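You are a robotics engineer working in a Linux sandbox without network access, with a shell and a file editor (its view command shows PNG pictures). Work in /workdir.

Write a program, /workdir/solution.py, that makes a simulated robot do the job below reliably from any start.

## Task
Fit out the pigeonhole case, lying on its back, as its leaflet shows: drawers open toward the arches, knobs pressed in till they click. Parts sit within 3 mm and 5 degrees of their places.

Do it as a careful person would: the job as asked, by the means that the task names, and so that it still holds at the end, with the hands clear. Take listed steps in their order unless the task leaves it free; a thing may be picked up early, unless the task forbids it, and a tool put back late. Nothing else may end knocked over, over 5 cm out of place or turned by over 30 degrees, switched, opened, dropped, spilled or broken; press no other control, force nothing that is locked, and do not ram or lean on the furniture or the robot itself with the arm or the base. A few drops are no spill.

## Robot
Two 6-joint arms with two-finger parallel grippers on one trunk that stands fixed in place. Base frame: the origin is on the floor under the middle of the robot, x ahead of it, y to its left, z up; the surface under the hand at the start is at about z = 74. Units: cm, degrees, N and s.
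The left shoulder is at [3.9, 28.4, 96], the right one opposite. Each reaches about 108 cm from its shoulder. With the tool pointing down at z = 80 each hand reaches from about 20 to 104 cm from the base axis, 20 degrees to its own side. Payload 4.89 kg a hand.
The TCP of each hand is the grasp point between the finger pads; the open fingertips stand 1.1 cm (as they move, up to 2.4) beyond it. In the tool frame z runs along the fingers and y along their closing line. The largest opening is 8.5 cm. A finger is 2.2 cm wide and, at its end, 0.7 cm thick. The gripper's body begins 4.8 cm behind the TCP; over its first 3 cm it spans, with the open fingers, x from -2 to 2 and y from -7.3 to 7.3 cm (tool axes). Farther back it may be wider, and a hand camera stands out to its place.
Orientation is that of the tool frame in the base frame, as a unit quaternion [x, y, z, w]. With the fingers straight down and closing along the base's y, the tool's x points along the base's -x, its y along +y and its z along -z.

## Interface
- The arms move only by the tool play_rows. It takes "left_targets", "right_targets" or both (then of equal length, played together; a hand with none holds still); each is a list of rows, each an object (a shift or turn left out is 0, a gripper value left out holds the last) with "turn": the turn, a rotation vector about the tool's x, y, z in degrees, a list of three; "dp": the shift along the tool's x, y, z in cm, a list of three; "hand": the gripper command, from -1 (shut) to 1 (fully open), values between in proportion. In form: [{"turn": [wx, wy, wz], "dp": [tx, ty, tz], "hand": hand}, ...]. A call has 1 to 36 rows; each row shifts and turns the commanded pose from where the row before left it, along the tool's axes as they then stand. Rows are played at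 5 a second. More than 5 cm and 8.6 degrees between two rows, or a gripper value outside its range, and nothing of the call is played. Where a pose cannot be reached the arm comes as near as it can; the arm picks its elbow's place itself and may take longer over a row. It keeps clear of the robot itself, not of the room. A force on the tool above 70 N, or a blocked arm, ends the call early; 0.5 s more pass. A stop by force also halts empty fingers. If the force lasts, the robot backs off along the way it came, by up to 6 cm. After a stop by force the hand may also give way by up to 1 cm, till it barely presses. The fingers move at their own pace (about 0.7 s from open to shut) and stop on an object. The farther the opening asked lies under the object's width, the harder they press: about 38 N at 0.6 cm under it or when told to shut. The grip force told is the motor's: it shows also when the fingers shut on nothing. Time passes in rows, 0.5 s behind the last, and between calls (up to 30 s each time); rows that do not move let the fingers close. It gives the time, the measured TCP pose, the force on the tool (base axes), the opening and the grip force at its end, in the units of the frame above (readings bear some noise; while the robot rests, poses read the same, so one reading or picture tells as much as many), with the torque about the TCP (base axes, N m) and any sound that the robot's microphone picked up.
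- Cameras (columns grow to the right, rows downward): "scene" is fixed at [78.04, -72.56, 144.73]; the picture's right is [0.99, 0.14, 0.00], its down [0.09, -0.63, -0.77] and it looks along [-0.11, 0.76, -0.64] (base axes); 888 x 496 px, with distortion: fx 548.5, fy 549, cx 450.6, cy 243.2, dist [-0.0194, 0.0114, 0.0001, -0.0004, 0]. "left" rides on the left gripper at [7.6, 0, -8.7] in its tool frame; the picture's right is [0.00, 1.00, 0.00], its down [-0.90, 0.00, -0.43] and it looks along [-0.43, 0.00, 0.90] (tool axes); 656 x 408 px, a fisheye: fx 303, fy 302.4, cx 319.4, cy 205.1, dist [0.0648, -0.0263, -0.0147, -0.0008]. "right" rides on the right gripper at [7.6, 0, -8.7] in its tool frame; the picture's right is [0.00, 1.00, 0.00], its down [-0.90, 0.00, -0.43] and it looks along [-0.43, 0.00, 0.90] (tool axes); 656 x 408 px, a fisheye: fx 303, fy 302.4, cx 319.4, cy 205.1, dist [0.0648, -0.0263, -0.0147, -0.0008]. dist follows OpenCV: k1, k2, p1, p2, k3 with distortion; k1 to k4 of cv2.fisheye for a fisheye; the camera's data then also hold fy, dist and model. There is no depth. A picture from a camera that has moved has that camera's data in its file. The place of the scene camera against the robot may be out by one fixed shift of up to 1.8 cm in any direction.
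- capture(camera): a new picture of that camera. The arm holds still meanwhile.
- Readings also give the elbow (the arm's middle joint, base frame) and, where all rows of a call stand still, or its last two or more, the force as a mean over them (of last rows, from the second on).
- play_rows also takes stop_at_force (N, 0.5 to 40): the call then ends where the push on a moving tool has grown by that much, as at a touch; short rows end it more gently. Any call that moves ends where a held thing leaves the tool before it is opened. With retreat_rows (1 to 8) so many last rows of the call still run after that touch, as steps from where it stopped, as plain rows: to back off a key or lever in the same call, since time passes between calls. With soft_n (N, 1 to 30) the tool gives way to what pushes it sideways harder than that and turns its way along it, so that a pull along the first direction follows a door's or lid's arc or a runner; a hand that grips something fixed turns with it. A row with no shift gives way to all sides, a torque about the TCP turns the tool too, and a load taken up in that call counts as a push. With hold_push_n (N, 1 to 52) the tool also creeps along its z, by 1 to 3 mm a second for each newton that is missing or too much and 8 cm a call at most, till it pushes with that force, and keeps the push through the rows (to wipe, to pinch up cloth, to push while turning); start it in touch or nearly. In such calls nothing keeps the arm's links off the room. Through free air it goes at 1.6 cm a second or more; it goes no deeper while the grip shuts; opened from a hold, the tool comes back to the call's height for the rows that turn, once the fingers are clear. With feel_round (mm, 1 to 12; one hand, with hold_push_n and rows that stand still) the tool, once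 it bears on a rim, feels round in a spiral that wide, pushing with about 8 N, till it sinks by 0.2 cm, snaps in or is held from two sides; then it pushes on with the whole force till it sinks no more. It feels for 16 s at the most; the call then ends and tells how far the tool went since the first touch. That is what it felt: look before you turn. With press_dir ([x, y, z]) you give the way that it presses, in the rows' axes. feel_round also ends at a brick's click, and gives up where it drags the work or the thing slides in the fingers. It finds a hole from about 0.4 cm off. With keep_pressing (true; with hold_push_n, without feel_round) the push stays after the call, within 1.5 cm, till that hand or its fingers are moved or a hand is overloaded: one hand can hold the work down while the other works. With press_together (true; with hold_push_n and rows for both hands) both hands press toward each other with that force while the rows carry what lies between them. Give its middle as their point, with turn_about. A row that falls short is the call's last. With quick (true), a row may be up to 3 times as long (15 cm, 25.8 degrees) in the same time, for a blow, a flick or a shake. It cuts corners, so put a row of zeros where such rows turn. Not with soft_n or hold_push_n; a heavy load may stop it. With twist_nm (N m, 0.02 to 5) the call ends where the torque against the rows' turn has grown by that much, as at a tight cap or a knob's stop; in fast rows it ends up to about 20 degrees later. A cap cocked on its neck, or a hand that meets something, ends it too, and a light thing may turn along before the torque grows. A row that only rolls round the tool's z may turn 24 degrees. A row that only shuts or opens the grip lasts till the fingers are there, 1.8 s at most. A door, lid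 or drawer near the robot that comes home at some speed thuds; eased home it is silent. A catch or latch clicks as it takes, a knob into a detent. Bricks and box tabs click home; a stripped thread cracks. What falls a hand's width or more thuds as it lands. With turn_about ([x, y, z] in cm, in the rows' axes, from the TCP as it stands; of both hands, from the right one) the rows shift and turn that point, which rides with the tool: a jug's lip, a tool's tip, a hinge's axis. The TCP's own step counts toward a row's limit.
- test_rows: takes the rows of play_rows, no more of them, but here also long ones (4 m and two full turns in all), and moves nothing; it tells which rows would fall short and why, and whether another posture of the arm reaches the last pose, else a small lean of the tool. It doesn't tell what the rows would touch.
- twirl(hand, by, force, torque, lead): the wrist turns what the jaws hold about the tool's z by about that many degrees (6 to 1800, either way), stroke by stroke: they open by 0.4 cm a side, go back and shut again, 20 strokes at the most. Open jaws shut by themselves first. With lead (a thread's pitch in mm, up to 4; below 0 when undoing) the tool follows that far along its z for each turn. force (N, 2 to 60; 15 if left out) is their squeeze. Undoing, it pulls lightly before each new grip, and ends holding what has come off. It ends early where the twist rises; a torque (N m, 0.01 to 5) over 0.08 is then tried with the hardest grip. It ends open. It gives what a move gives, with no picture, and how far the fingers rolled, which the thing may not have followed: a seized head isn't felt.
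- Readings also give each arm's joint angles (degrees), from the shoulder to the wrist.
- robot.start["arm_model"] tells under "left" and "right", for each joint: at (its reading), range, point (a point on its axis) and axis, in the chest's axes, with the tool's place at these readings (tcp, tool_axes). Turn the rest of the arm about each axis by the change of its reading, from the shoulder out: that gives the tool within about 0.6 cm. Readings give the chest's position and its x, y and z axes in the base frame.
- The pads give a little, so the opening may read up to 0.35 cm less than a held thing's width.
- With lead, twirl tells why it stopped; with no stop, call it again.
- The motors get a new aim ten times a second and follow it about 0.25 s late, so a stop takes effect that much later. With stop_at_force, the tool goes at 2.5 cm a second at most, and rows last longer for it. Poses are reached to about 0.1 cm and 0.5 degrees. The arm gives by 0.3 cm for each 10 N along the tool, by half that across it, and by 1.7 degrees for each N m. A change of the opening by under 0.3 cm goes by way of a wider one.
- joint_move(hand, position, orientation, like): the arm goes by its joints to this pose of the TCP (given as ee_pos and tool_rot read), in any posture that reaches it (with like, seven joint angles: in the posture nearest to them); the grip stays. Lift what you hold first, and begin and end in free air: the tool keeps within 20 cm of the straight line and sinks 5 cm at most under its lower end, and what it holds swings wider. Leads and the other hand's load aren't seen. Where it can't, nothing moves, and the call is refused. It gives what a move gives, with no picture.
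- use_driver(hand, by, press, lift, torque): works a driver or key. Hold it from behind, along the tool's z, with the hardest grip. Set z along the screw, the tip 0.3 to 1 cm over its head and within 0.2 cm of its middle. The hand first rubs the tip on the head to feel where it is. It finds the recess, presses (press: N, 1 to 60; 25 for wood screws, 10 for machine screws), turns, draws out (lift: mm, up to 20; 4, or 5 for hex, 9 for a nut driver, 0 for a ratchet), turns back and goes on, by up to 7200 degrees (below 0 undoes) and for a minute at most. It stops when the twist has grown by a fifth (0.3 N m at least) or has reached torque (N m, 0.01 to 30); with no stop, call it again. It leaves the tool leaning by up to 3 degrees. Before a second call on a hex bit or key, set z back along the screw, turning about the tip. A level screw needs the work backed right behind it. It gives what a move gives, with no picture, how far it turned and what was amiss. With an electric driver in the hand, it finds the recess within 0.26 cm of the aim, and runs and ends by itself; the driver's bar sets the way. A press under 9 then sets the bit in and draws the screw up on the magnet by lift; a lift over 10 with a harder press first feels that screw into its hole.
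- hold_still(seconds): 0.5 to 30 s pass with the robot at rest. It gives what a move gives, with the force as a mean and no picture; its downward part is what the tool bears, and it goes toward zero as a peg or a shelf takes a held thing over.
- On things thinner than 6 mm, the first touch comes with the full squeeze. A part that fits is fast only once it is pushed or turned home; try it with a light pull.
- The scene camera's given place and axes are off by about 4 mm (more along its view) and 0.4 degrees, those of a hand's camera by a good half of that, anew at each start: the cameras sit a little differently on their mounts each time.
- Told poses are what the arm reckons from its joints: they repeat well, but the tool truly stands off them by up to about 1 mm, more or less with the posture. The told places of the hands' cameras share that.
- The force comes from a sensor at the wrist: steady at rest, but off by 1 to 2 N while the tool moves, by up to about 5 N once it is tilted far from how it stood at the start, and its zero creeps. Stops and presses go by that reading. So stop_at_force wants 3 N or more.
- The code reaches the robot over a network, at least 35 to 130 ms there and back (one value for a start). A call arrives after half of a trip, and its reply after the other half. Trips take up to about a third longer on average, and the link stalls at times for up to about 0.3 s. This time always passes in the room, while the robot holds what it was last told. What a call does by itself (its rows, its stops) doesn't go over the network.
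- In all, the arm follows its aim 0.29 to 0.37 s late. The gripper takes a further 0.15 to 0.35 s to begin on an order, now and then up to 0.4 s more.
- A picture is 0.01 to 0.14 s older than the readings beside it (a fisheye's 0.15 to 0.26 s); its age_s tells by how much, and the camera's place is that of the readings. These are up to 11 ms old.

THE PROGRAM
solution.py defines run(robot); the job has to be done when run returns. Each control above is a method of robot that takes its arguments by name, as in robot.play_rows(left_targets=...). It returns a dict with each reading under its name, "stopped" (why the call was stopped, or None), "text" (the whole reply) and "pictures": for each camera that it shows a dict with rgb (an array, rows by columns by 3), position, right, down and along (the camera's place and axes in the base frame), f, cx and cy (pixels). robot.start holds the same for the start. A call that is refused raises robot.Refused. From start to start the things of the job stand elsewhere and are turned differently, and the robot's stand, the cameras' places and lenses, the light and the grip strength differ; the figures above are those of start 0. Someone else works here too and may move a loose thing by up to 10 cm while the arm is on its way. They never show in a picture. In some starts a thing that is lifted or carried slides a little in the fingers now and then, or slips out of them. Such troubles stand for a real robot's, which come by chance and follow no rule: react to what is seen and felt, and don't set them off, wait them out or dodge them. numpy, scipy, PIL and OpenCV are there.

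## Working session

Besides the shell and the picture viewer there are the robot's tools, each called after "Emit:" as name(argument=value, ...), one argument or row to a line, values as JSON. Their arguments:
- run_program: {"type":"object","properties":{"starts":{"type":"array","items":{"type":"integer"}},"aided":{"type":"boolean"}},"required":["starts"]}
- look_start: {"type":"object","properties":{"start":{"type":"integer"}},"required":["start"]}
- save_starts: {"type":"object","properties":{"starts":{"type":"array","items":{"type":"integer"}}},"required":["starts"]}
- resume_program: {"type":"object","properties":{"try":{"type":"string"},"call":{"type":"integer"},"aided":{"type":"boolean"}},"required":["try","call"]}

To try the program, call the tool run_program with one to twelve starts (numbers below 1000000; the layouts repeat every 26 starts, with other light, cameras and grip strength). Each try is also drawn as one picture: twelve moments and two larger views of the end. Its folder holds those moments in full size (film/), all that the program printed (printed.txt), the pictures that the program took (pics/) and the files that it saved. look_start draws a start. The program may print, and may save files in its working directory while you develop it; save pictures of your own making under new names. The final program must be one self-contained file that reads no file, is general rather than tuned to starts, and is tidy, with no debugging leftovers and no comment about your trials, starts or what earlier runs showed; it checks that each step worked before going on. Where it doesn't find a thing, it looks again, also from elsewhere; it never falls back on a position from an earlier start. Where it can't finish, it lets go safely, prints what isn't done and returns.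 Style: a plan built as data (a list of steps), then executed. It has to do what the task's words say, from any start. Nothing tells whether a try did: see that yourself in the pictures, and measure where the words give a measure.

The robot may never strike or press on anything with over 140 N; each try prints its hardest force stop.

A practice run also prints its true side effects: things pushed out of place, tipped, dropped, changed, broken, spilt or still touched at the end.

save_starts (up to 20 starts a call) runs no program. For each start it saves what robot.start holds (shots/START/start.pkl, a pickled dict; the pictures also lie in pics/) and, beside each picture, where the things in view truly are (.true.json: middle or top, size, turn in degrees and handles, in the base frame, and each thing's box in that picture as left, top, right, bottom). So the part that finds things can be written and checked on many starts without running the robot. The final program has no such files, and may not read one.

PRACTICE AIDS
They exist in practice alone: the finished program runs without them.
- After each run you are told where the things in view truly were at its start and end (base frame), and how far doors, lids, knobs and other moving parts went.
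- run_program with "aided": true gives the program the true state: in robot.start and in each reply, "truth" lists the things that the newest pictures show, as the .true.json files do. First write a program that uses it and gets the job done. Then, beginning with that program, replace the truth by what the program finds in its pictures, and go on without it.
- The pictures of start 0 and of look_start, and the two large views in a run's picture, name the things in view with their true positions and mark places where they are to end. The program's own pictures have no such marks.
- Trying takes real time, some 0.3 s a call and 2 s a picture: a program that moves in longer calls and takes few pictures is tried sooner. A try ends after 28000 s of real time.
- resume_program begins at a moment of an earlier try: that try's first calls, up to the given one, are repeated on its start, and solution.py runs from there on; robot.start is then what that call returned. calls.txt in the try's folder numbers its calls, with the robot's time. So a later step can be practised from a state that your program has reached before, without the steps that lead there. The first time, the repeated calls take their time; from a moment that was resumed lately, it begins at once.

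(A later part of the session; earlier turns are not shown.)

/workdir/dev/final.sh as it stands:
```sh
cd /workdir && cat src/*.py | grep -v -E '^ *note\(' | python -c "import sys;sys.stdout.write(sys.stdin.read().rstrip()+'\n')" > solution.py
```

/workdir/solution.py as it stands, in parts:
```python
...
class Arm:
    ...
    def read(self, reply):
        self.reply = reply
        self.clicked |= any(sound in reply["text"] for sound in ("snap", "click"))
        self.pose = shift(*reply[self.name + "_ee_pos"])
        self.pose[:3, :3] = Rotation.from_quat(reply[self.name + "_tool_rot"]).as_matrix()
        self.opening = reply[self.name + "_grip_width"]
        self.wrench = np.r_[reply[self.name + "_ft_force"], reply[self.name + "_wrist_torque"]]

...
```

```bash
cd /workdir; diff -ru dev/src_031 src | cut -c1-140
```

```text
diff -ru dev/src_031/40_shapes.py src/40_shapes.py
--- dev/src_031/40_shapes.py	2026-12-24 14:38:42.665866623 +0000
+++ src/40_shapes.py	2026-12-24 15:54:47.954301444 +0000
@@ -78,6 +78,22 @@
         return [np.concatenate([high[top], low[free]]) for high, low in zip(upper, lower)]
 
 
+class Plate(Prism):
+    """A thin prism; from the side it is known by the outlines of the raised fields on its faces."""
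+
+    def __init__(self, outline, height, fields, bevel):
+        super().__init__([outline], height, bevel=bevel)
+        walks = [walk(inset(field, bevel), 0.3, 0.08) for field in fields]
+        self.fields = [np.roll(level(np.concatenate(part)), 1, 1) for part in zip(*walks)]
+        self.face = np.array([outline[:, 0].max(), 0, 0])
+
+    def edges(self, eye):
+        if abs(eye[0]) < max(2 * eye[2], abs(eye[1]) / 2, -eye[2] / 2):
+            return super().edges(eye)
+        points, normals = self.fields
+        return points + np.sign(eye[0]) * self.face, np.cross((1, 0, 0), normals), normals
+
+
 class Turned:
     """A round shape, given by the radius and the height of its rings from the top down."""
 
diff -ru dev/src_031/50_parts.py src/50_parts.py
--- dev/src_031/50_parts.py	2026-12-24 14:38:42.665966607 +0000
+++ src/50_parts.py	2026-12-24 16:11:26.568324206 +0000
@@ -102,6 +102,7 @@
     slew: float = 0.0           # the fingers come askew by this much and turn the part as they shut
     slack: float = 0.35         # how far the shut fingers may be off the width
     face: tuple = (0,) * 6      # what counts as the top, as a step from the part's own
+    by_touch: bool = False      # the fingertips feel their way down the last bit
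 
     @property
     def opening(self):
@@ -140,6 +141,11 @@
     (0.55, 6.8), (0.55, 7.2)])
 DIVIDER_TOP = mirrored([(0.5, -7.3), (0.5, -3.0), (0.2, -3.0), (0.2, -2.3), (0.5, -2.3),
                         (0.5, 4.3), (0.2, 4.3), (0.2, 7.3)])
+DIVIDER_FIELDS = [rectangle(4.3, 8.5, -5.15, -4.25),
+                  np.array([(-2.3, -8.5), (7.3, -8.5), (7.3, -0.9), (4.3, -0.9), (4.3, 0), (-2.3, 0)])]
+# Lying flat, a divider is pinched askew between its end and its groove.
+DIVIDER_SIDES = [tuple(as_step(shift(side / 2, -5.15, -4.25) @ turn(y=90 * side) @ turn(x=8)))
+                 for side in (1, -1)]
 ARCH = [(3.1 * np.cos(angle), 1.3 * np.sin(angle) - 1.3) for angle in np.radians(range(84, 0, -13))]
 VALANCE_TOP = mirrored([*ARCH, (3.13, -1.3), (3.85, -1.3), (3.85, 1.3)])
 KNOB_RINGS = [(0.53, 0), (0.74, -0.25), (0.8, -0.6), (0.77, -1.0), (0.43, -1.42), (0.59, -1.85),
@@ -169,11 +175,14 @@
                stack(box((-21.3, 21.3), (-0.6, 30.5), (-1, 0.25)),
                      inverse(EASEL) @ box((-21.3, 21.3), (13.5, 23.5), (0, 24))))
 HOLDER = plain("knob holder", 7.8, 7.8, 1.4, top=1.4, colour=lit_wood, score=0.33, period=90)
-DIVIDER = Kind("divider", Prism([DIVIDER_TOP], 8.5, bevel=0.023), stack(block(1, 14.6, 8.5)),
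+DIVIDER = Kind("divider", Plate(DIVIDER_TOP, 8.5, DIVIDER_FIELDS, 0.023), stack(block(1, 14.6, 8.5)),
                top=8.9, colour=lit_wood, score=0.25, count=3, period=360,
                rack=(14.1, 17.6), slots=[(x, 0) for x in (-4.8, 0, 4.8)],
-               grips=[Grip(1.0, depth, 90, aside, cost=abs(aside) / 3 + 4 * (depth < 2))
-                      for depth in (2.6, 1.1) for aside in (0, -4, 4, -6.3, 6.3)],
+               grips=[*[Grip(1.0, depth, 90, aside, cost=abs(aside) / 3 + 4 * (depth < 2))
+                        for depth in (2.6, 1.1) for aside in (0, -4, 4, -6.3, 6.3)],
+                      *[Grip(4.3, 0.2, 0, aside, cost=abs(aside), risk=np.inf, slack=0.24,
+                             face=face, by_touch=True)
+                        for face in DIVIDER_SIDES for aside in (0, -1.5, 1.5, -3, 3)]],
                entry=8.5)
 SLAT = plain("slat", 7.7, 0.6, 8.5, top=8.9, colour=lit_wood, score=0.3, count=4,
              rack=(10.7, 17.1), slots=[(0, y) for y in (-6.6, -2.2, 2.2, 6.6)], entry=8.5,
diff -ru dev/src_031/70_finder.py src/70_finder.py
--- dev/src_031/70_finder.py	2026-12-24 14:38:42.665912124 +0000
+++ src/70_finder.py	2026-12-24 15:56:28.523261897 +0000
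@@ -33,7 +33,7 @@
         bench.views = []
         looks = [(yaw, 28, (0, 15, 30)) for yaw in (30, 150, 90, -90)]
         if kind.tall:
-            looks += [(yaw, 19, (20, 5)) for yaw in (-150, -30, 30, 90, 150)]
+            looks += [(yaw, 22.5, (20, 5)) for yaw in (-150, -30, 30, 90, 150)]
         for yaw, height, leans in looks:
             yaw += heading(bench.table)
             for arm in bench.nearest(spot):
@@ -65,7 +65,8 @@
                         distance(middles[k], other @ kind.middle) > 0.4 for _, other in tried):
                     pose, support = self.either_way(views, kind, kind.flips(pose)[0], known)
                     lines = outlined(views, stack(pose @ kind.middle), size, known)[0]
-                    tried.append((support + lines + trust[k], pose))
+                    clear = gaps(pose @ kind.boxes, solid).min() > -0.5
+                    tried.append((clear * (support + lines + trust[k]), pose))
             score, pose = max(tried, key=lambda entry: entry[0], default=(0, None))
             note("rummage", np.sort([entry[0] for entry in tried])[::-1][:3], pose is not None and (pose[:3, 3], slope(pose[:3, 2])))
             if score < 0.9:
@@ -73,6 +74,8 @@
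             bench.things.append(Thing(kind, pose))
             if kind is DRAWER:
                 self.front(bench.things[-1], views)
+            elif kind is DIVIDER and bench.things[-1].tilt > 50:
+                self.top_edge(bench.things[-1], views)
 
     def search(self, kind, views, grid):
         """Adds to the bench's things those of this kind that the views show."""
@@ -169,6 +172,24 @@
         if darkness(other) > max(darkness(cornice.pose), 0.25):
             cornice.pose = other
 
+    def top_edge(self, divider, views):
+        """Turns a fallen divider's frame so that the edge with the rebate is its top."""
+        strips = np.array([(0.5, start + y, z) for start in (2.0, 4.9)      # beside and across it
+                           for y in np.linspace(0, 1.6, 6) for z in np.linspace(-1.6, -0.35, 9)])
+
+        def shading(pose):
+            found = []
+            for view in views:
+                points = moved(pose, strips * (np.sign(moved(inverse(pose), view.eye)[0]), 1, 1))
+                if view.shows(points, self.bench.boxes(divider)).all():
+                    light = sample(view.tones, view.project(points)[None])[0, :, 2]
+                    found.append(np.ptp(np.diff(light.reshape(2, 6, 9).mean(1), axis=0)))
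+            note("rebate", np.array(found))
+            return np.median(found or 0.1)
+
+        divider.pose = max(divider.pose, divider.pose @ shift(z=-DIVIDER.height) @ turn(y=180),
+                           key=shading)
+
     def front(self, drawer, views):
         """Turns a drawer's frame so that z points out of its front, which is the warmer wood."""
         band = level(walk(rectangle(7.1, 3.9), 0.4, 0.3)[0], -0.5)
diff -ru dev/src_031/75_planner.py src/75_planner.py
--- dev/src_031/75_planner.py	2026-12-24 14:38:42.665990919 +0000
+++ src/75_planner.py	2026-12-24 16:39:44.558877294 +0000
@@ -55,6 +55,8 @@
         cost = self.awkwardness(arm, held @ hold, grip, inverse(hold) @ kind.boxes, others, 0.7)
         if cost == np.inf or (grip.slew and gaps(held @ kind.boxes, others).min() < 0.5):
             return np.inf
+        if kind is DIVIDER and (inverse(hold) @ grip.pivot)[0, 0] * grip.aside > 3:
+            cost += 8       # the camera would see next to nothing of it
         eye = (held @ hold @ arm.mount)[:3, 3]
         return (cost + 3 * hidden(eye, moved(part.pose, kind.shape.points[::5]), others).mean()
                 + 2 * sum(move.arm is arm and np.allclose(move.hold, hold) for move in self.shunned))
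@@ -81,7 +83,8 @@
 
         for lean, grip, arm, flip in itertools.product(LEANS, grips, bench.arms, (0, 180)):
             cost = grip.cost + (0 if place is None else grip.risk) + 0.3 * (arm is not bench.active)
-            if cost + abs(lean) / 10 >= least + part.tilt / 10 or (allowed and not allowed(arm, grip)):
+            if (cost + abs(lean) / 10 >= least + part.tilt / 10 or (lean and grip.by_touch)
+                    or (allowed and not allowed(arm, grip))):
                 continue
             cost += self.taking(part, arm, grip, flip, lean, tuple(without))
             if cost >= least:
@@ -104,8 +107,8 @@
                     if gaps(slot @ kind.boxes, others).min() > 1]
         return self.table_spots(part, min(part.tilt, 100) if kind is KNOB and part.tilt > 45 else 0)
 
-    def table_spots(self, part, about_x, about_y=0):
-        """Poses with room on the table between the arms, for a part that is tipped like this."""
+    def table_spots(self, part, about_x, about_y=0, above=0):
+        """Poses between the arms with room on the table, or above it, for a part tipped like this."""
         bench, kind = self.bench, part.kind
         others = stack(bench.boxes(part), bench.case.pose @ block(42, 26, 9))
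         rest = kind.resting((0, 0, 0, about_x, about_y, 0))
@@ -115,7 +118,7 @@
         def roomy(spot):
             outline = moved(inverse(bench.table) @ spot @ kind.boxes[0], CORNERS)[:, :2]
             return (np.all((outline > 3.5) & (outline < (bench.length - 4, TABLE_DEPTH - 8)))
-                    and gaps(spot @ kind.boxes, others).min() > 2.5)
+                    and gaps(shift(z=above) @ spot @ kind.boxes, others).min() > 2.5)
 
         spots.sort(key=lambda spot: np.linalg.norm(spot[:2, 3] - (55, 0)))
         return list(itertools.islice(filter(roomy, spots), 0, 200, 5))
@@ -128,7 +131,8 @@
     def parking(self, move):
         """Where to put down the part in the fingers: back where it stood, or on a free spot."""
         part, load, others = move.part, move.arm.load, self.bench.boxes()
-        spots = [part.pose @ move.grip.swing] * (not self.astray(part)) + self.free_spots(part)
+        back = move.grip.by_touch or not self.astray(part)
+        spots = [part.pose @ move.grip.swing] * back + self.free_spots(part)
         if part.kind is CORNICE:
             spots += self.table_spots(part, 90) + self.table_spots(part, 180)
         costs = [self.awkwardness(move.arm, end, move.grip, load.boxes, others, 0.2)
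@@ -159,20 +163,26 @@
                     least, best = first.cost + second.cost, first
         return best
 
-    def hand_to_hand(self, part):
+    def hand_to_hand(self, part, places):
         """A move that turns a fallen part by a quarter, as one hand passes it to the other."""
-        best, least = None, 60
-        spots = self.table_spots(part, 90 * (part.tilt > 135))
-        for spot, giver, end in itertools.product(spots, self.bench.arms, (1, -1)):
-            held = Thing(part.kind, shift(z=17) @ spot @ turn(x=-45))
-            second = self.choose(held, None, spot, [part], min(least, 12), lambda arm, grip:
-                                 arm is not giver and grip.aside * end < 0 and not grip.slew)
-            first = second and self.choose(part, None, held.pose, (), least - second.cost,
-                                           lambda arm, grip: arm is giver and grip.aside * end > 0)
-            if first and gaps(*[move.arm.boxes(held.pose @ move.hold, move.grip.opening)
-                                for move in (first, second)]).min() > 2:
-                first.sequel, second.part = second, part
-                least, best = first.cost + second.cost, first
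+        best, least, long = None, 60, np.argmax(part.kind.size)
+        if part.kind is CORNICE:
+            spots, tip, ends = self.table_spots(part, 90 * (part.tilt > 135)), turn(x=-45), (1, -1)
+        else:
+            spots, ends = self.table_spots(part, 0, above=17), [-1]
+            tip = turn(y=-45 * np.sign(part.pose[2, 0]))
+        for spot, giver, end in itertools.product(spots, self.bench.arms, ends):
+            held = Thing(part.kind, shift(z=17) @ spot @ tip)
+            first = self.choose(part, None, held.pose, (), least,
+                                lambda arm, grip: arm is giver and grip.pivot[long, 3] * end > 1)
+            for place in places if first else ():
+                second = self.choose(held, place, spot, [part], min(least - first.cost, 12),
+                                     lambda arm, grip: arm is not giver and not grip.slew
+                                     and grip.pivot[long, 3] * end < -1)
+                if second and gaps(*[move.arm.boxes(held.pose @ move.hold, move.grip.opening)
+                                     for move in (first, second)]).min() > 2:
+                    first.sequel, second.part = second, part
+                    least, best = first.cost + second.cost, first
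         return best
 
     def plan(self, kind, places):
@@ -182,14 +192,16 @@
             raise Trouble(f"no {kind.name} was found")
         self.taking.cache_clear()
         for part in filter(self.astray, parts):     # it may be in the others' way, so it goes first
-            if kind is CORNICE and part.tilt > 60 and (move := self.hand_to_hand(part)):
+            if kind is CORNICE and part.tilt > 60 and (move := self.hand_to_hand(part, [None])):
                 return move
             twins = [Thing(kind, pose) for pose in part.twins]
             moves = [move for twin in twins for place in places
                      if (move := self.choose(twin, place, without=[part]))]
             moves = moves or [move for twin in twins if (move := self.relay(twin, places[0], [part]))]
+            if kind is DIVIDER and not moves and (move := self.hand_to_hand(part, places)):
+                return move
             least = min([move.cost for move in moves], default=40)
-            if kind is not KNOB and part.tilt > 60 and least > 8:
+            if kind not in (KNOB, DIVIDER) and part.tilt > 60 and least > 8:
                 turns = [move for twin in twins if (move := self.turn_round(twin, [part], least))]
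                 moves = turns or moves
             if moves:
diff -ru dev/src_031/80_fitter.py src/80_fitter.py
--- dev/src_031/80_fitter.py	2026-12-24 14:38:42.665936703 +0000
+++ src/80_fitter.py	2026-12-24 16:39:44.562098042 +0000
@@ -55,7 +55,10 @@
                 if distance(arm.pose, grasp) > 0.4:
                     raise Trouble(f"the fingers met something beside the {kind.name}")
         arm.settle(grasp)
-        arm.grip(0)
+        if grip.by_touch:
+            self.pinch(arm, grip)
+        else:
+            arm.grip(0)
         off = as_step(inverse(grasp) @ arm.pose) * (1, 0, 1, 0, 1, 0)
         self.check_held(move)
         view, spread = arm.look(), (0.07, 0.03, 0, kind is KNOB, 0, 0)
@@ -67,6 +70,20 @@
         arm.load = Thing(kind, inverse(view.hand) @ pose)
         bench.things.remove(part)
 
+    @staticmethod
+    def pinch(arm, grip):
+        """Presses the fingertips down and draws them together gently, so that one finds the groove."""
+        arm.wait()
+        free = arm.wrench
+        for _ in range(14):
+            arm.step(arm.pose @ shift(z=0.1))
+            if (free - arm.wrench)[:3] @ arm.pose[:3, 2] > 4:
+                break
+        for margin in (0.5, 0.05, -0.4):
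+            arm.grip(grip.width + margin)
+            arm.wait()
+            note("pinch", arm.opening, arm.reply[arm.name + "_grasp_force"], arm.wrench - free)
+
     def lift(self, move):
         """Raises the part to carrying height, but not right by the table's edge."""
         arm, clear = move.arm, shift(z=2.5) @ move.arm.pose
@@ -78,7 +95,7 @@
 
     def pass_on(self, move):
         """Holds the part out for the other hand to take; the hand that is then empty leaves."""
-        bench, part, empty = self.bench, move.part, move.sequel
+        bench, part, empty, origin = self.bench, move.part, move.sequel, move.part.pose
         bench.travel(move.arm, move.goal @ inverse(move.arm.load.pose))
         self.check_held(move)
         self.in_hand(move, move.arm.look(), True)
@@ -88,7 +105,7 @@
             self.take_hold(move.sequel)
             move.arm.load, empty = None, move
         finally:
-            bench.things = [thing for thing in bench.things if thing is not part]
+            bench.things, part.pose = [thing for thing in bench.things if thing is not part], origin
             empty.arm.grip(empty.grip.opening)
             empty.arm.move(empty.arm.pose @ shift(z=-5), 1.0)
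             bench.travel(empty.arm, empty.arm.rest)
@@ -379,7 +396,7 @@
                 failed = move
                 self.planner.shunned.append(move)
             if move.part.fitted:
-                places[:] = [place for place in places if place is not move.place]
+                places[:] = [place for place in places if place is not (move.sequel or move).place]
             if not places:
                 return
         raise Trouble(f"too much went wrong with the {kind.name}")
```

```bash
cd /workdir; export OMP_NUM_THREADS=1; sh dev/final.sh; python dev/unused.py; awk 'length>104{print FILENAME": "FNR": "length}' solution.py; grep -n -i -E 'note\(|truth|open\(|pickle|debug|TODO|start [0-9]|trial' solution.py; python -c "import ast;ast.parse(open('solution.py').read())"; python -m pyflakes solution.py 2>&1 | head; wc -l solution.py; cp solution.py dev/final_037.py; rm -rf dev/src_037; cp -r src dev/src_037; sed -n 1,430p src/80_fitter.py
```

```text
unused top run
table_top {'green', 'light'}
orange {'light'}
lit_wood {'green'}
paper {'green'}
python3.13: No module named pyflakes
2127 solution.py
# -------------------------------------------------------------------- fitting the parts

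# Ways to try a part that does not go in: along x, along y, and with its ends swung apart.
SHAKES = [(0, 0, 1), (0, 0, -1), (0, 1, 0), (0, -1, 0), (1, 0, 0), (-1, 0, 0), (0, 0, 0)]
NUDGES = [(0, 0, 0), (0, 0, 0), *SHAKES, (0, 1, 1), (0, -1, -1), (0, 1, -1), (0, -1, 1)]
HOVER = 1.3     # a part is aimed from this far over where it meets the case


def nudge(kind, way, size):
    x, y, swing = np.array(way) * size
    return shift(x, y) @ turn(z=np.degrees(swing / max(kind.length / 2, 4.5)))


class Fitter:
    """Works through the plan, one part at a time."""

    def __init__(self, bench):
        self.bench, self.finder, self.planner = bench, Finder(bench), Planner(bench)

    # ---- taking a part up and setting it down

    @staticmethod
    def just_over(part, grasp, opening):
        """The pose over a grasp, along the pads, at which the fingertips are clear of the part."""
        rise = UP - grasp[:3, 1] * grasp[2, 1]
        depth = highest(part.boxes) - lowest(grasp @ hand_boxes(round(opening, 1))[:2])
        return shift(*rise / rise[2] * (depth + 1.1)) @ grasp

    def take_hold(self, move):
        """Looks at the part on the way down to it, and grips it."""
        bench, arm, part, grip = self.bench, move.arm, move.part, move.grip
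        kind, others, views = part.kind, bench.boxes(part), []
        if kind is CORNICE and move.place is not None:
            for x in (-13, 13):
                views += bench.look_at(arm, moved(part.pose, (x, 0, 0)), TABLE + 18,
                                       heading(part.pose) + np.array([90, -90, 45, -45, 0, 180]))
        grasp = part.pose @ grip.swing @ move.hold
        bench.travel(arm, arm.lifted(self.just_over(part, grasp, grip.opening), grip.opening))
        arm.grip(grip.opening)
        for descend in (True, False):
            views.append(arm.look())
            pose, support = self.finder.measure(views, kind, part.pose, others, 6)
            near = fit(views[-1:], kind.shape, pose, (0.1, 0.1, 0.1, 0, 0, 0), others, (3,))[0]
            seen = agreement(views[-1], kind.shape, near, others)
            note("pick", support, seen, as_step(inverse(part.pose) @ pose))
            if support < 0.33 or seen < 0.25:
                raise Trouble(f"the {kind.name} is not where it was")
            part.pose = pose
            grasp = pose @ grip.swing @ move.hold
            if descend:
                near = self.just_over(part, grasp, grip.opening)
                over = arm.lifted(near, grip.opening)
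                arm.play(line(arm.pose, over) + line(over, near, 0.5) + line(near, grasp, 0.2),
                         stop_at_force=5)
                if distance(arm.pose, grasp) > 0.4:
                    raise Trouble(f"the fingers met something beside the {kind.name}")
        arm.settle(grasp)
        if grip.by_touch:
            self.pinch(arm, grip)
        else:
            arm.grip(0)
        off = as_step(inverse(grasp) @ arm.pose) * (1, 0, 1, 0, 1, 0)
        self.check_held(move)
        view, spread = arm.look(), (0.07, 0.03, 0, kind is KNOB, 0, 0)
        pose, support = fit([view], kind.shape, view.hand @ inverse(move.hold @ as_pose(off)), spread,
                            others, pivot=grip.pivot)
        note("shut", arm.opening, off, support, as_step(move.hold @ as_pose(off) @ inverse(view.hand) @ pose))
        if support < 0.15:
            raise Trouble(f"the {kind.name} is not seen in the fingers")
        arm.load = Thing(kind, inverse(view.hand) @ pose)
        bench.things.remove(part)

    @staticmethod
    def pinch(arm, grip):
        """Presses the fingertips down and draws them together gently, so that one finds the groove."""
        arm.wait()
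        free = arm.wrench
        for _ in range(14):
            arm.step(arm.pose @ shift(z=0.1))
            if (free - arm.wrench)[:3] @ arm.pose[:3, 2] > 4:
                break
        for margin in (0.5, 0.05, -0.4):
            arm.grip(grip.width + margin)
            arm.wait()
            note("pinch", arm.opening, arm.reply[arm.name + "_grasp_force"], arm.wrench - free)

    def lift(self, move):
        """Raises the part to carrying height, but not right by the table's edge."""
        arm, clear = move.arm, shift(z=2.5) @ move.arm.pose
        inner = clear if move.part.kind.rack else self.bench.inland(arm, clear)
        inward = line(clear, inner, 1.5) if distance(clear, inner) > 0.1 else []
        arm.play(line(arm.pose, clear, 0.5) + inward
                 + line(inner, arm.lifted(inner, move.grip.opening, arm.load.boxes), 1.5))
        self.check_held(move)

    def pass_on(self, move):
        """Holds the part out for the other hand to take; the hand that is then empty leaves."""
        bench, part, empty, origin = self.bench, move.part, move.sequel, move.part.pose
        bench.travel(move.arm, move.goal @ inverse(move.arm.load.pose))
        self.check_held(move)
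        self.in_hand(move, move.arm.look(), True)
        part.pose, bench.active = move.arm.pose @ move.arm.load.pose, None
        bench.things.append(part)
        try:
            self.take_hold(move.sequel)
            move.arm.load, empty = None, move
        finally:
            bench.things, part.pose = [thing for thing in bench.things if thing is not part], origin
            empty.arm.grip(empty.grip.opening)
            empty.arm.move(empty.arm.pose @ shift(z=-5), 1.0)
            bench.travel(empty.arm, empty.arm.rest)
            bench.active, = [arm for arm in bench.arms if arm is not empty.arm]

    @staticmethod
    def holds(move):
        return abs(move.arm.opening + 0.05 - move.grip.width) < move.grip.slack

    def check_held(self, move):
        if not self.holds(move):
            raise Trouble(f"the {move.part.kind.name} is not in the fingers")

    def in_hand(self, move, view, doubtful):
        """Measures how the part sits in the fingers: it may have slid or swung round."""
        kind, pivot, others = move.part.kind, move.grip.pivot, self.bench.boxes()
        last, spread = view.hand @ move.arm.load.pose, (0.02, 0.03, 0.06, kind is KNOB, 1, 0)
        slides, pitches = [(0, z) for z in np.arange(0, min(move.grip.depth, 1.1), 0.25)], [0]
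        if doubtful:
            slides += [(x, 0) for x in (-0.6, -0.3, 0.3, 0.6)]
            pitches += [-2.5, 2.5, -5, 5, -8, 8]
        tried = []
        for (x, z), pitch in itertools.product(slides, pitches):
            guess = shift(z=-z) @ last @ pivot @ shift(x) @ turn(y=pitch) @ inverse(pivot)
            pose = fit([view], kind.shape, guess, spread, others, (4, 3, 2), pivot=pivot)[0]
            doubt = 0.15 * bool(x or z) + 0.015 * abs(pitch)
            tried.append((agreement(view, kind.shape, pose, others) - doubt, pose))
        _, pose = max(tried, key=lambda entry: entry[0])
        note("held", _, tried[0][0], as_step(inverse(last @ pivot) @ pose @ pivot))
        move.arm.load.pose = inverse(view.hand) @ pose

    def let_go(self, move):
        """Opens the fingers and raises them just over the part."""
        arm, part = move.arm, move.part
        part.pose, arm.load = arm.pose @ arm.load.pose, None
        self.bench.things.append(part)
        arm.grip(move.grip.opening)
        arm.move(shift(z=0.4) @ self.just_over(part, arm.pose, move.grip.opening), 1.0)

    def set_down(self, move, spot):
        """Puts the part on the table, or back into its rack."""
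        arm, kind = move.arm, move.part.kind
        entry = 1.5 if kind.rack else 0.2
        over = shift(z=entry + HOVER) @ spot @ inverse(arm.load.pose)
        self.bench.travel(arm, arm.lifted(over, move.grip.opening, arm.load.boxes))
        self.check_held(move)
        arm.move(over, 0.5, stop_at_force=5)
        self.feel_in(arm, spot, entry, -0.3)
        self.check_held(move)
        self.let_go(move)
        move.part.pose = spot

    # ---- putting it in

    def sight(self, view, place):
        """Measures the case anew, and the parts round a place; returns where the part belongs."""
        bench, case, kind = self.bench, self.bench.case, view.arm.load.kind
        blockers = stack(view.hand @ view.arm.load.boxes,
                         *[thing.boxes for thing in bench.things if thing.kind is KNOB])
        pose, support = fit([view], CASE.shape, case.pose, (0.15, 0.15, 0, 0, 0, 0.4), blockers)
        note("case", support, as_step(inverse(case.pose) @ pose))
        if support < 0.35:
            raise Trouble("the case is not where it was")
        bench.place_case(pose)
        home = case.pose @ place
        if kind is KNOB:
            front = case.pose @ shift(*place[:2, 3])
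            pose, _ = fit([view], DRAWER_FRONT, front, (0.1, 0.1, 0, 0, 0, 0.5), blockers, (4, 3, 2))
            note("front", _, as_step(inverse(front) @ pose))
            return shift(*(pose - front)[:3, 3]) @ home
        if kind not in (SLAT, DRAWER, VALANCE):
            return home
        plays = np.zeros((2, 2))        # how the dividers on either side sit in their grooves
        for thing in bench.things:
            aside = moved(inverse(home), thing.pose[:3, 3])[0]
            if thing.kind is DIVIDER and abs(aside) < 5:
                thing.pose, _ = fit([view], DIVIDER_EDGE, thing.pose, (0.05, 0.1, 0, 0, 0, 0.2),
                                    blockers, (4, 3, 2))
                x, y, _ = moved(inverse(case.pose), thing.pose[:3, 3])
                plays[int(aside > 0)] = np.clip((x - 8.2 * round(x / 8.2), y + 0.2), -0.12, 0.12)
                note("  divider", _, x, y)
        plays[:, 1] *= 1 if kind is SLAT else 0.5
        return home @ shift(*plays.mean(0)) @ turn(z=np.degrees((plays[1, 1] - plays[0, 1]) / 7.8))

    @staticmethod
    def feel_in(arm, home, entry, end):
        """Lowers the part from `entry` to `end` over its home, giving way where it is pushed.

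        Where it stops short it is shaken a little.  Returns how high it has come to rest.
        """
        kind = arm.load.kind
        foot, aim = (pose @ shift(z=-kind.height) for pose in (arm.load.pose, home))
        start = shift(z=entry + 0.3) @ aim @ inverse(foot)
        arm.move(shift(z=max(0, arm.pose[2, 3] - start[2, 3])) @ start, 0.5)
        if arm.move(start, 0.1, stop_at_force=3.5):
            return (arm.pose @ foot - aim)[2, 3]
        arm.settle(start, foot)
        arm.wait()
        free, touched, heights, shakes = arm.wrench, False, [], 0
        for _ in range(70):
            now = arm.pose @ foot
            height = now[2, 3] - aim[2, 3]
            force, twist, pivoting = arm.contact(free, now[:3, 3])
            guided = height < entry - 1
            firm, press = (6, force[2]) if guided else (3, max(force[2], pivoting / 5.5))
            note("   feel", as_step(inverse(aim) @ now), force, twist, pivoting)
            heights = heights + [height] if press > 0.6 * firm else []
            stalled = len(heights) > 2 and heights[-3] - height < 0.04
            far_in = height < max(end + 0.15, 0.15, entry - 3)
            if height < end + 0.05 or (stalled and (shakes > 1 or far_in)):
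                break
            if stalled:
                note("   shake")
                shakes, heights = shakes + 1, []
                arm.step(*[now @ nudge(kind, way, 0.1 + 0.06 * shakes) @ inverse(foot)
                           for way in SHAKES for _ in range(2)])
                continue
            touched = touched or press > 1.5 or height < entry - 0.3
            if touched:
                push = np.r_[force[:2], 0.6 * twist / max(kind.length / 2, 6)]
                give = 0.03 * (push - push.clip(-0.35, 0.35)).clip(-3, 3)
                goal = shift(*give[:2]) @ now @ nudge(kind, (0, 0, 1), give[2].clip(-0.04, 0.04))
            else:
                goal = now @ as_pose(0.7 * as_step(inverse(now) @ shift(z=height) @ aim))
            if guided and height > max(end, 0) + 0.9 and press < 4:
                goal = shift(z=-min(2.5, height - max(end, 0) - 0.3)) @ goal
                if arm.play(line(arm.pose, goal @ inverse(foot), 0.3) + [goal @ inverse(foot)] * 2,
                            stop_at_force=8):
                    return (arm.pose @ foot - aim)[2, 3]
            else:
                pace = 0.2 if height < entry - 0.35 and press < 1.2 else 0.03 * (firm + 0.5 - press)
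                arm.step(shift(z=-np.clip(pace, -0.05, height - end)) @ goal @ inverse(foot))
        return height

    def insert(self, move):
        """Brings the part over its place, aims it by sight and feels it in."""
        bench, arm, kind = self.bench, move.arm, move.part.kind
        turned = turn(z=45 * round((heading(move.goal) - heading(bench.case.pose)) / 45))
        home, nudges = bench.case.pose @ move.place @ turned, iter(NUDGES)

        def tool(height):
            return shift(z=height) @ home @ inverse(arm.load.pose)

        bench.travel(arm, arm.lifted(tool(kind.entry + 2.5), move.grip.opening, arm.load.boxes))
        for attempt in range(len(NUDGES) + 1):
            self.check_held(move)
            view = arm.look()
            self.in_hand(move, view, attempt > 1)
            home = self.sight(view, move.place) @ turned
            if not attempt:
                arm.move(tool(kind.entry + HOVER), 0.5, stop_at_force=6)
                continue
            arm.clicked, way = False, next(nudges)
            end, deep = move.proud or -0.3, 0.33
            if kind.flush:      # it is in once the fingertips are down on the rim
                end = RIM - lowest(tool(0) @ hand_boxes(move.grip.width)[:2])
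                deep = end + 0.16
            height = self.feel_in(arm, home @ nudge(kind, way, 0.22), kind.entry, end)
            note("rest", way, end, height)
            if height < max(kind.entry - 3, deep) or arm.clicked:
                self.check_held(move)
                return home
            if height > kind.entry + 0.2:       # it hangs lower than was thought
                arm.load.pose, height = arm.load.pose @ shift(z=kind.entry - height), kind.entry
                nudges = iter(NUDGES)
            arm.move(shift(z=kind.entry + HOVER - height) @ arm.pose, 0.4)
        raise Trouble(f"the {kind.name} does not go in")

    @staticmethod
    def click_in(arm):
        """Presses the knob harder and harder till it clicks."""
        for force in (8, 14, 22, 30):
            if arm.clicked:
                return
            arm.play([arm.pose] * 6, hold_push_n=force, press_dir=(-arm.pose[2, :3]).tolist())
            note("press", force, arm.pose[2, 3], arm.wrench)
        if not arm.clicked:
            raise Trouble("the knob does not click")

    @staticmethod
    def push_home(arm, kind, home):
        """Pushes a part down with the shut fingers; returns how far over its home they meet it."""
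        arm.grip(0)
        corner = shift(1.1 * np.clip(-10 * arm.pose[2, 0], -1, 1), 0, fingertip(0))
        goal = shift(*moved(home, kind.thumb) - (arm.pose @ corner)[:3, 3]) @ arm.pose
        arm.move(shift(z=arm.pose[2, 3] - goal[2, 3]) @ goal)
        for size, force in ((0, 4), (0.15, 6), (0.3, 10), (0.45, 15))[:4 if kind.tall else 2]:
            if size:
                arm.step(*[shift(*home[:3, :2] @ way[:2] * size) @ arm.pose
                           for way in SHAKES[2:] for _ in range(2)])
            arm.move(shift(z=goal[2, 3] - 0.45 - arm.pose[2, 3]) @ arm.pose, 0.15, stop_at_force=force)
            height = arm.pose[2, 3] - goal[2, 3]
            note("push", height, arm.wrench)
            if height < 0.2:
                break
        arm.move(shift(z=3) @ arm.pose, 1.5)
        return height

    def in_sight(self, arm, part):
        """Whether a picture shows the part where it has been put; else one from elsewhere."""
        bench = self.bench
        arm.move(arm.lifted(arm.pose, WIDE_OPEN), 1.5)
        arm.grip(WIDE_OPEN)
        for yaw in (None, 0, 90):
            views = [arm.look()] if yaw is None else bench.look_at(
                arm, part.pose[:3, 3], TABLE + 20, heading(bench.case.pose) + yaw + np.array([0, 180]))
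            _, support = fit(views, part.kind.shape, part.pose, (0.1, 0.1, 0, 0, 0, 0.5),
                             bench.boxes(part), (4, 3, 2))
            note("in sight", yaw, support, as_step(inverse(part.pose) @ _))
            if support > 0.25:
                return True
        return False

    def fit_in(self, move):
        """Fits the part that is in the fingers, and checks by touch and sight that it is home."""
        bench, arm, part, kind = self.bench, move.arm, move.part, move.part.kind
        home = self.insert(move)
        if kind is KNOB:
            self.click_in(arm)
        self.let_go(move)
        if slope(-arm.pose[:3, 2]) > 52:
            bench.travel(arm, shift(z=3) @ arm.pose @ turn(y=-40 * np.sign(arm.pose[2, 0])))
        height = 0.0 if kind is KNOB else self.push_home(arm, kind, home)
        part.pose = home if height < 0.25 else shift(z=height) @ home
        note("placed", height)
        if height < -0.3 or not self.in_sight(arm, part):
            raise Trouble(f"the {kind.name} is not in its place")
        part.fitted = height < 0.25     # one that has stuck is taken out and fitted again

    # ---- one step of the plan

    def withdraw(self, arm):
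        arm.move(arm.lifted(arm.pose, arm.opening, arm.load.boxes if arm.load else stack()), 1.5)

    def look_again(self, part):
        """Forgets where a part was thought to be, and finds it anew."""
        self.bench.things = [thing for thing in self.bench.things if thing is not part]
        self.finder.seek(part.kind, np.r_[(part.pose @ part.kind.middle)[:2, 3], TABLE + 3])

    def carry_out(self, move):
        for leg in filter(None, (move.sequel, move)):
            self.bench.calibrate(leg.arm)
        # A fallen part may settle when let go; but the cornice on its side hides which way it faces.
        unsure = move.part.tilt > 2 and not (move.sequel and move.part.tilt > 135)
        self.take_hold(move)
        self.lift(move)
        if move.sequel:
            self.pass_on(move)
            move = move.sequel
        if move.place is None:
            self.set_down(move, move.goal)
        else:
            self.fit_in(move)
        self.withdraw(move.arm)
        if unsure and move.place is None:
            self.look_again(move.part)

    def recover(self, move):
        """After a mishap: empties the hand, and finds again what may have moved."""
        if move.sequel and move.sequel.arm.load:
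            move = move.sequel
        arm, part = move.arm, move.part
        if arm.load and self.holds(move):
            self.withdraw(arm)
            self.set_down(move, self.planner.parking(move))
            self.withdraw(arm)
            self.bench.fit_case(self.bench.case.pose)
            return
        if arm.load:
            part.pose, arm.load = arm.pose @ arm.load.pose, None
        arm.grip(move.grip.opening)
        self.withdraw(arm)
        if not part.fitted:
            self.look_again(part)

    def work(self, kind, places):
        """Fits a part of this kind in each of the places, and strikes those off."""
        self.finder.take_stock(kind)
        failed = None
        for _ in range(3 * len(places) + 6):
            move = failed or self.planner.plan(kind, places)
            note("recover" if failed else "move", kind.name, move.place is None or move.place[0, 3], move.arm.name, move.part.pose[:3, 3], move.part.tilt, move.grip, heading(move.hold), slope(-(move.part.pose @ move.hold)[:3, 2]), move.cost)
            try:
                (self.recover if failed else self.carry_out)(move)
                failed = None
            except Trouble as trouble:
                note("trouble", trouble)
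                failed = move
                self.planner.shunned.append(move)
            if move.part.fitted:
                places[:] = [place for place in places if place is not (move.sequel or move).place]
            if not places:
                return
        raise Trouble(f"too much went wrong with the {kind.name}")

    def stand_clear(self):
        """Lowers what is still held till it rests, lets go, and takes the hands away."""
        for arm in self.bench.arms:
            with contextlib.suppress(Trouble):
                if arm.load:
                    drop = lowest(arm.pose @ arm.load.boxes) - TABLE
                    arm.move(shift(z=-drop) @ arm.pose, 0.5, stop_at_force=4)
                    arm.grip(min(WIDE_OPEN, arm.opening + 1.4))
                    arm.load = None
                self.withdraw(arm)
                if distance(arm.pose, arm.rest) > 2:
                    self.bench.travel(arm, arm.rest)


def run(robot):
    bench = Bench(robot)
    fitter = Fitter(bench)
    steps = [(kind, list(places)) for kind, places in PLAN]
    try:
        bench.explore()
        fitter.finder.take_stock(DIVIDER, SLAT, DRAWER, HOLDER, CORNICE, VALANCE, KNOB)
        for kind, places in steps:
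            fitter.work(kind, places)
    except Trouble as trouble:
        print(f"Stopped: {trouble}.  Not fitted:",
              ", ".join(f"{len(places)} x {kind.name}" for kind, places in steps if places))
    fitter.stand_clear()
```

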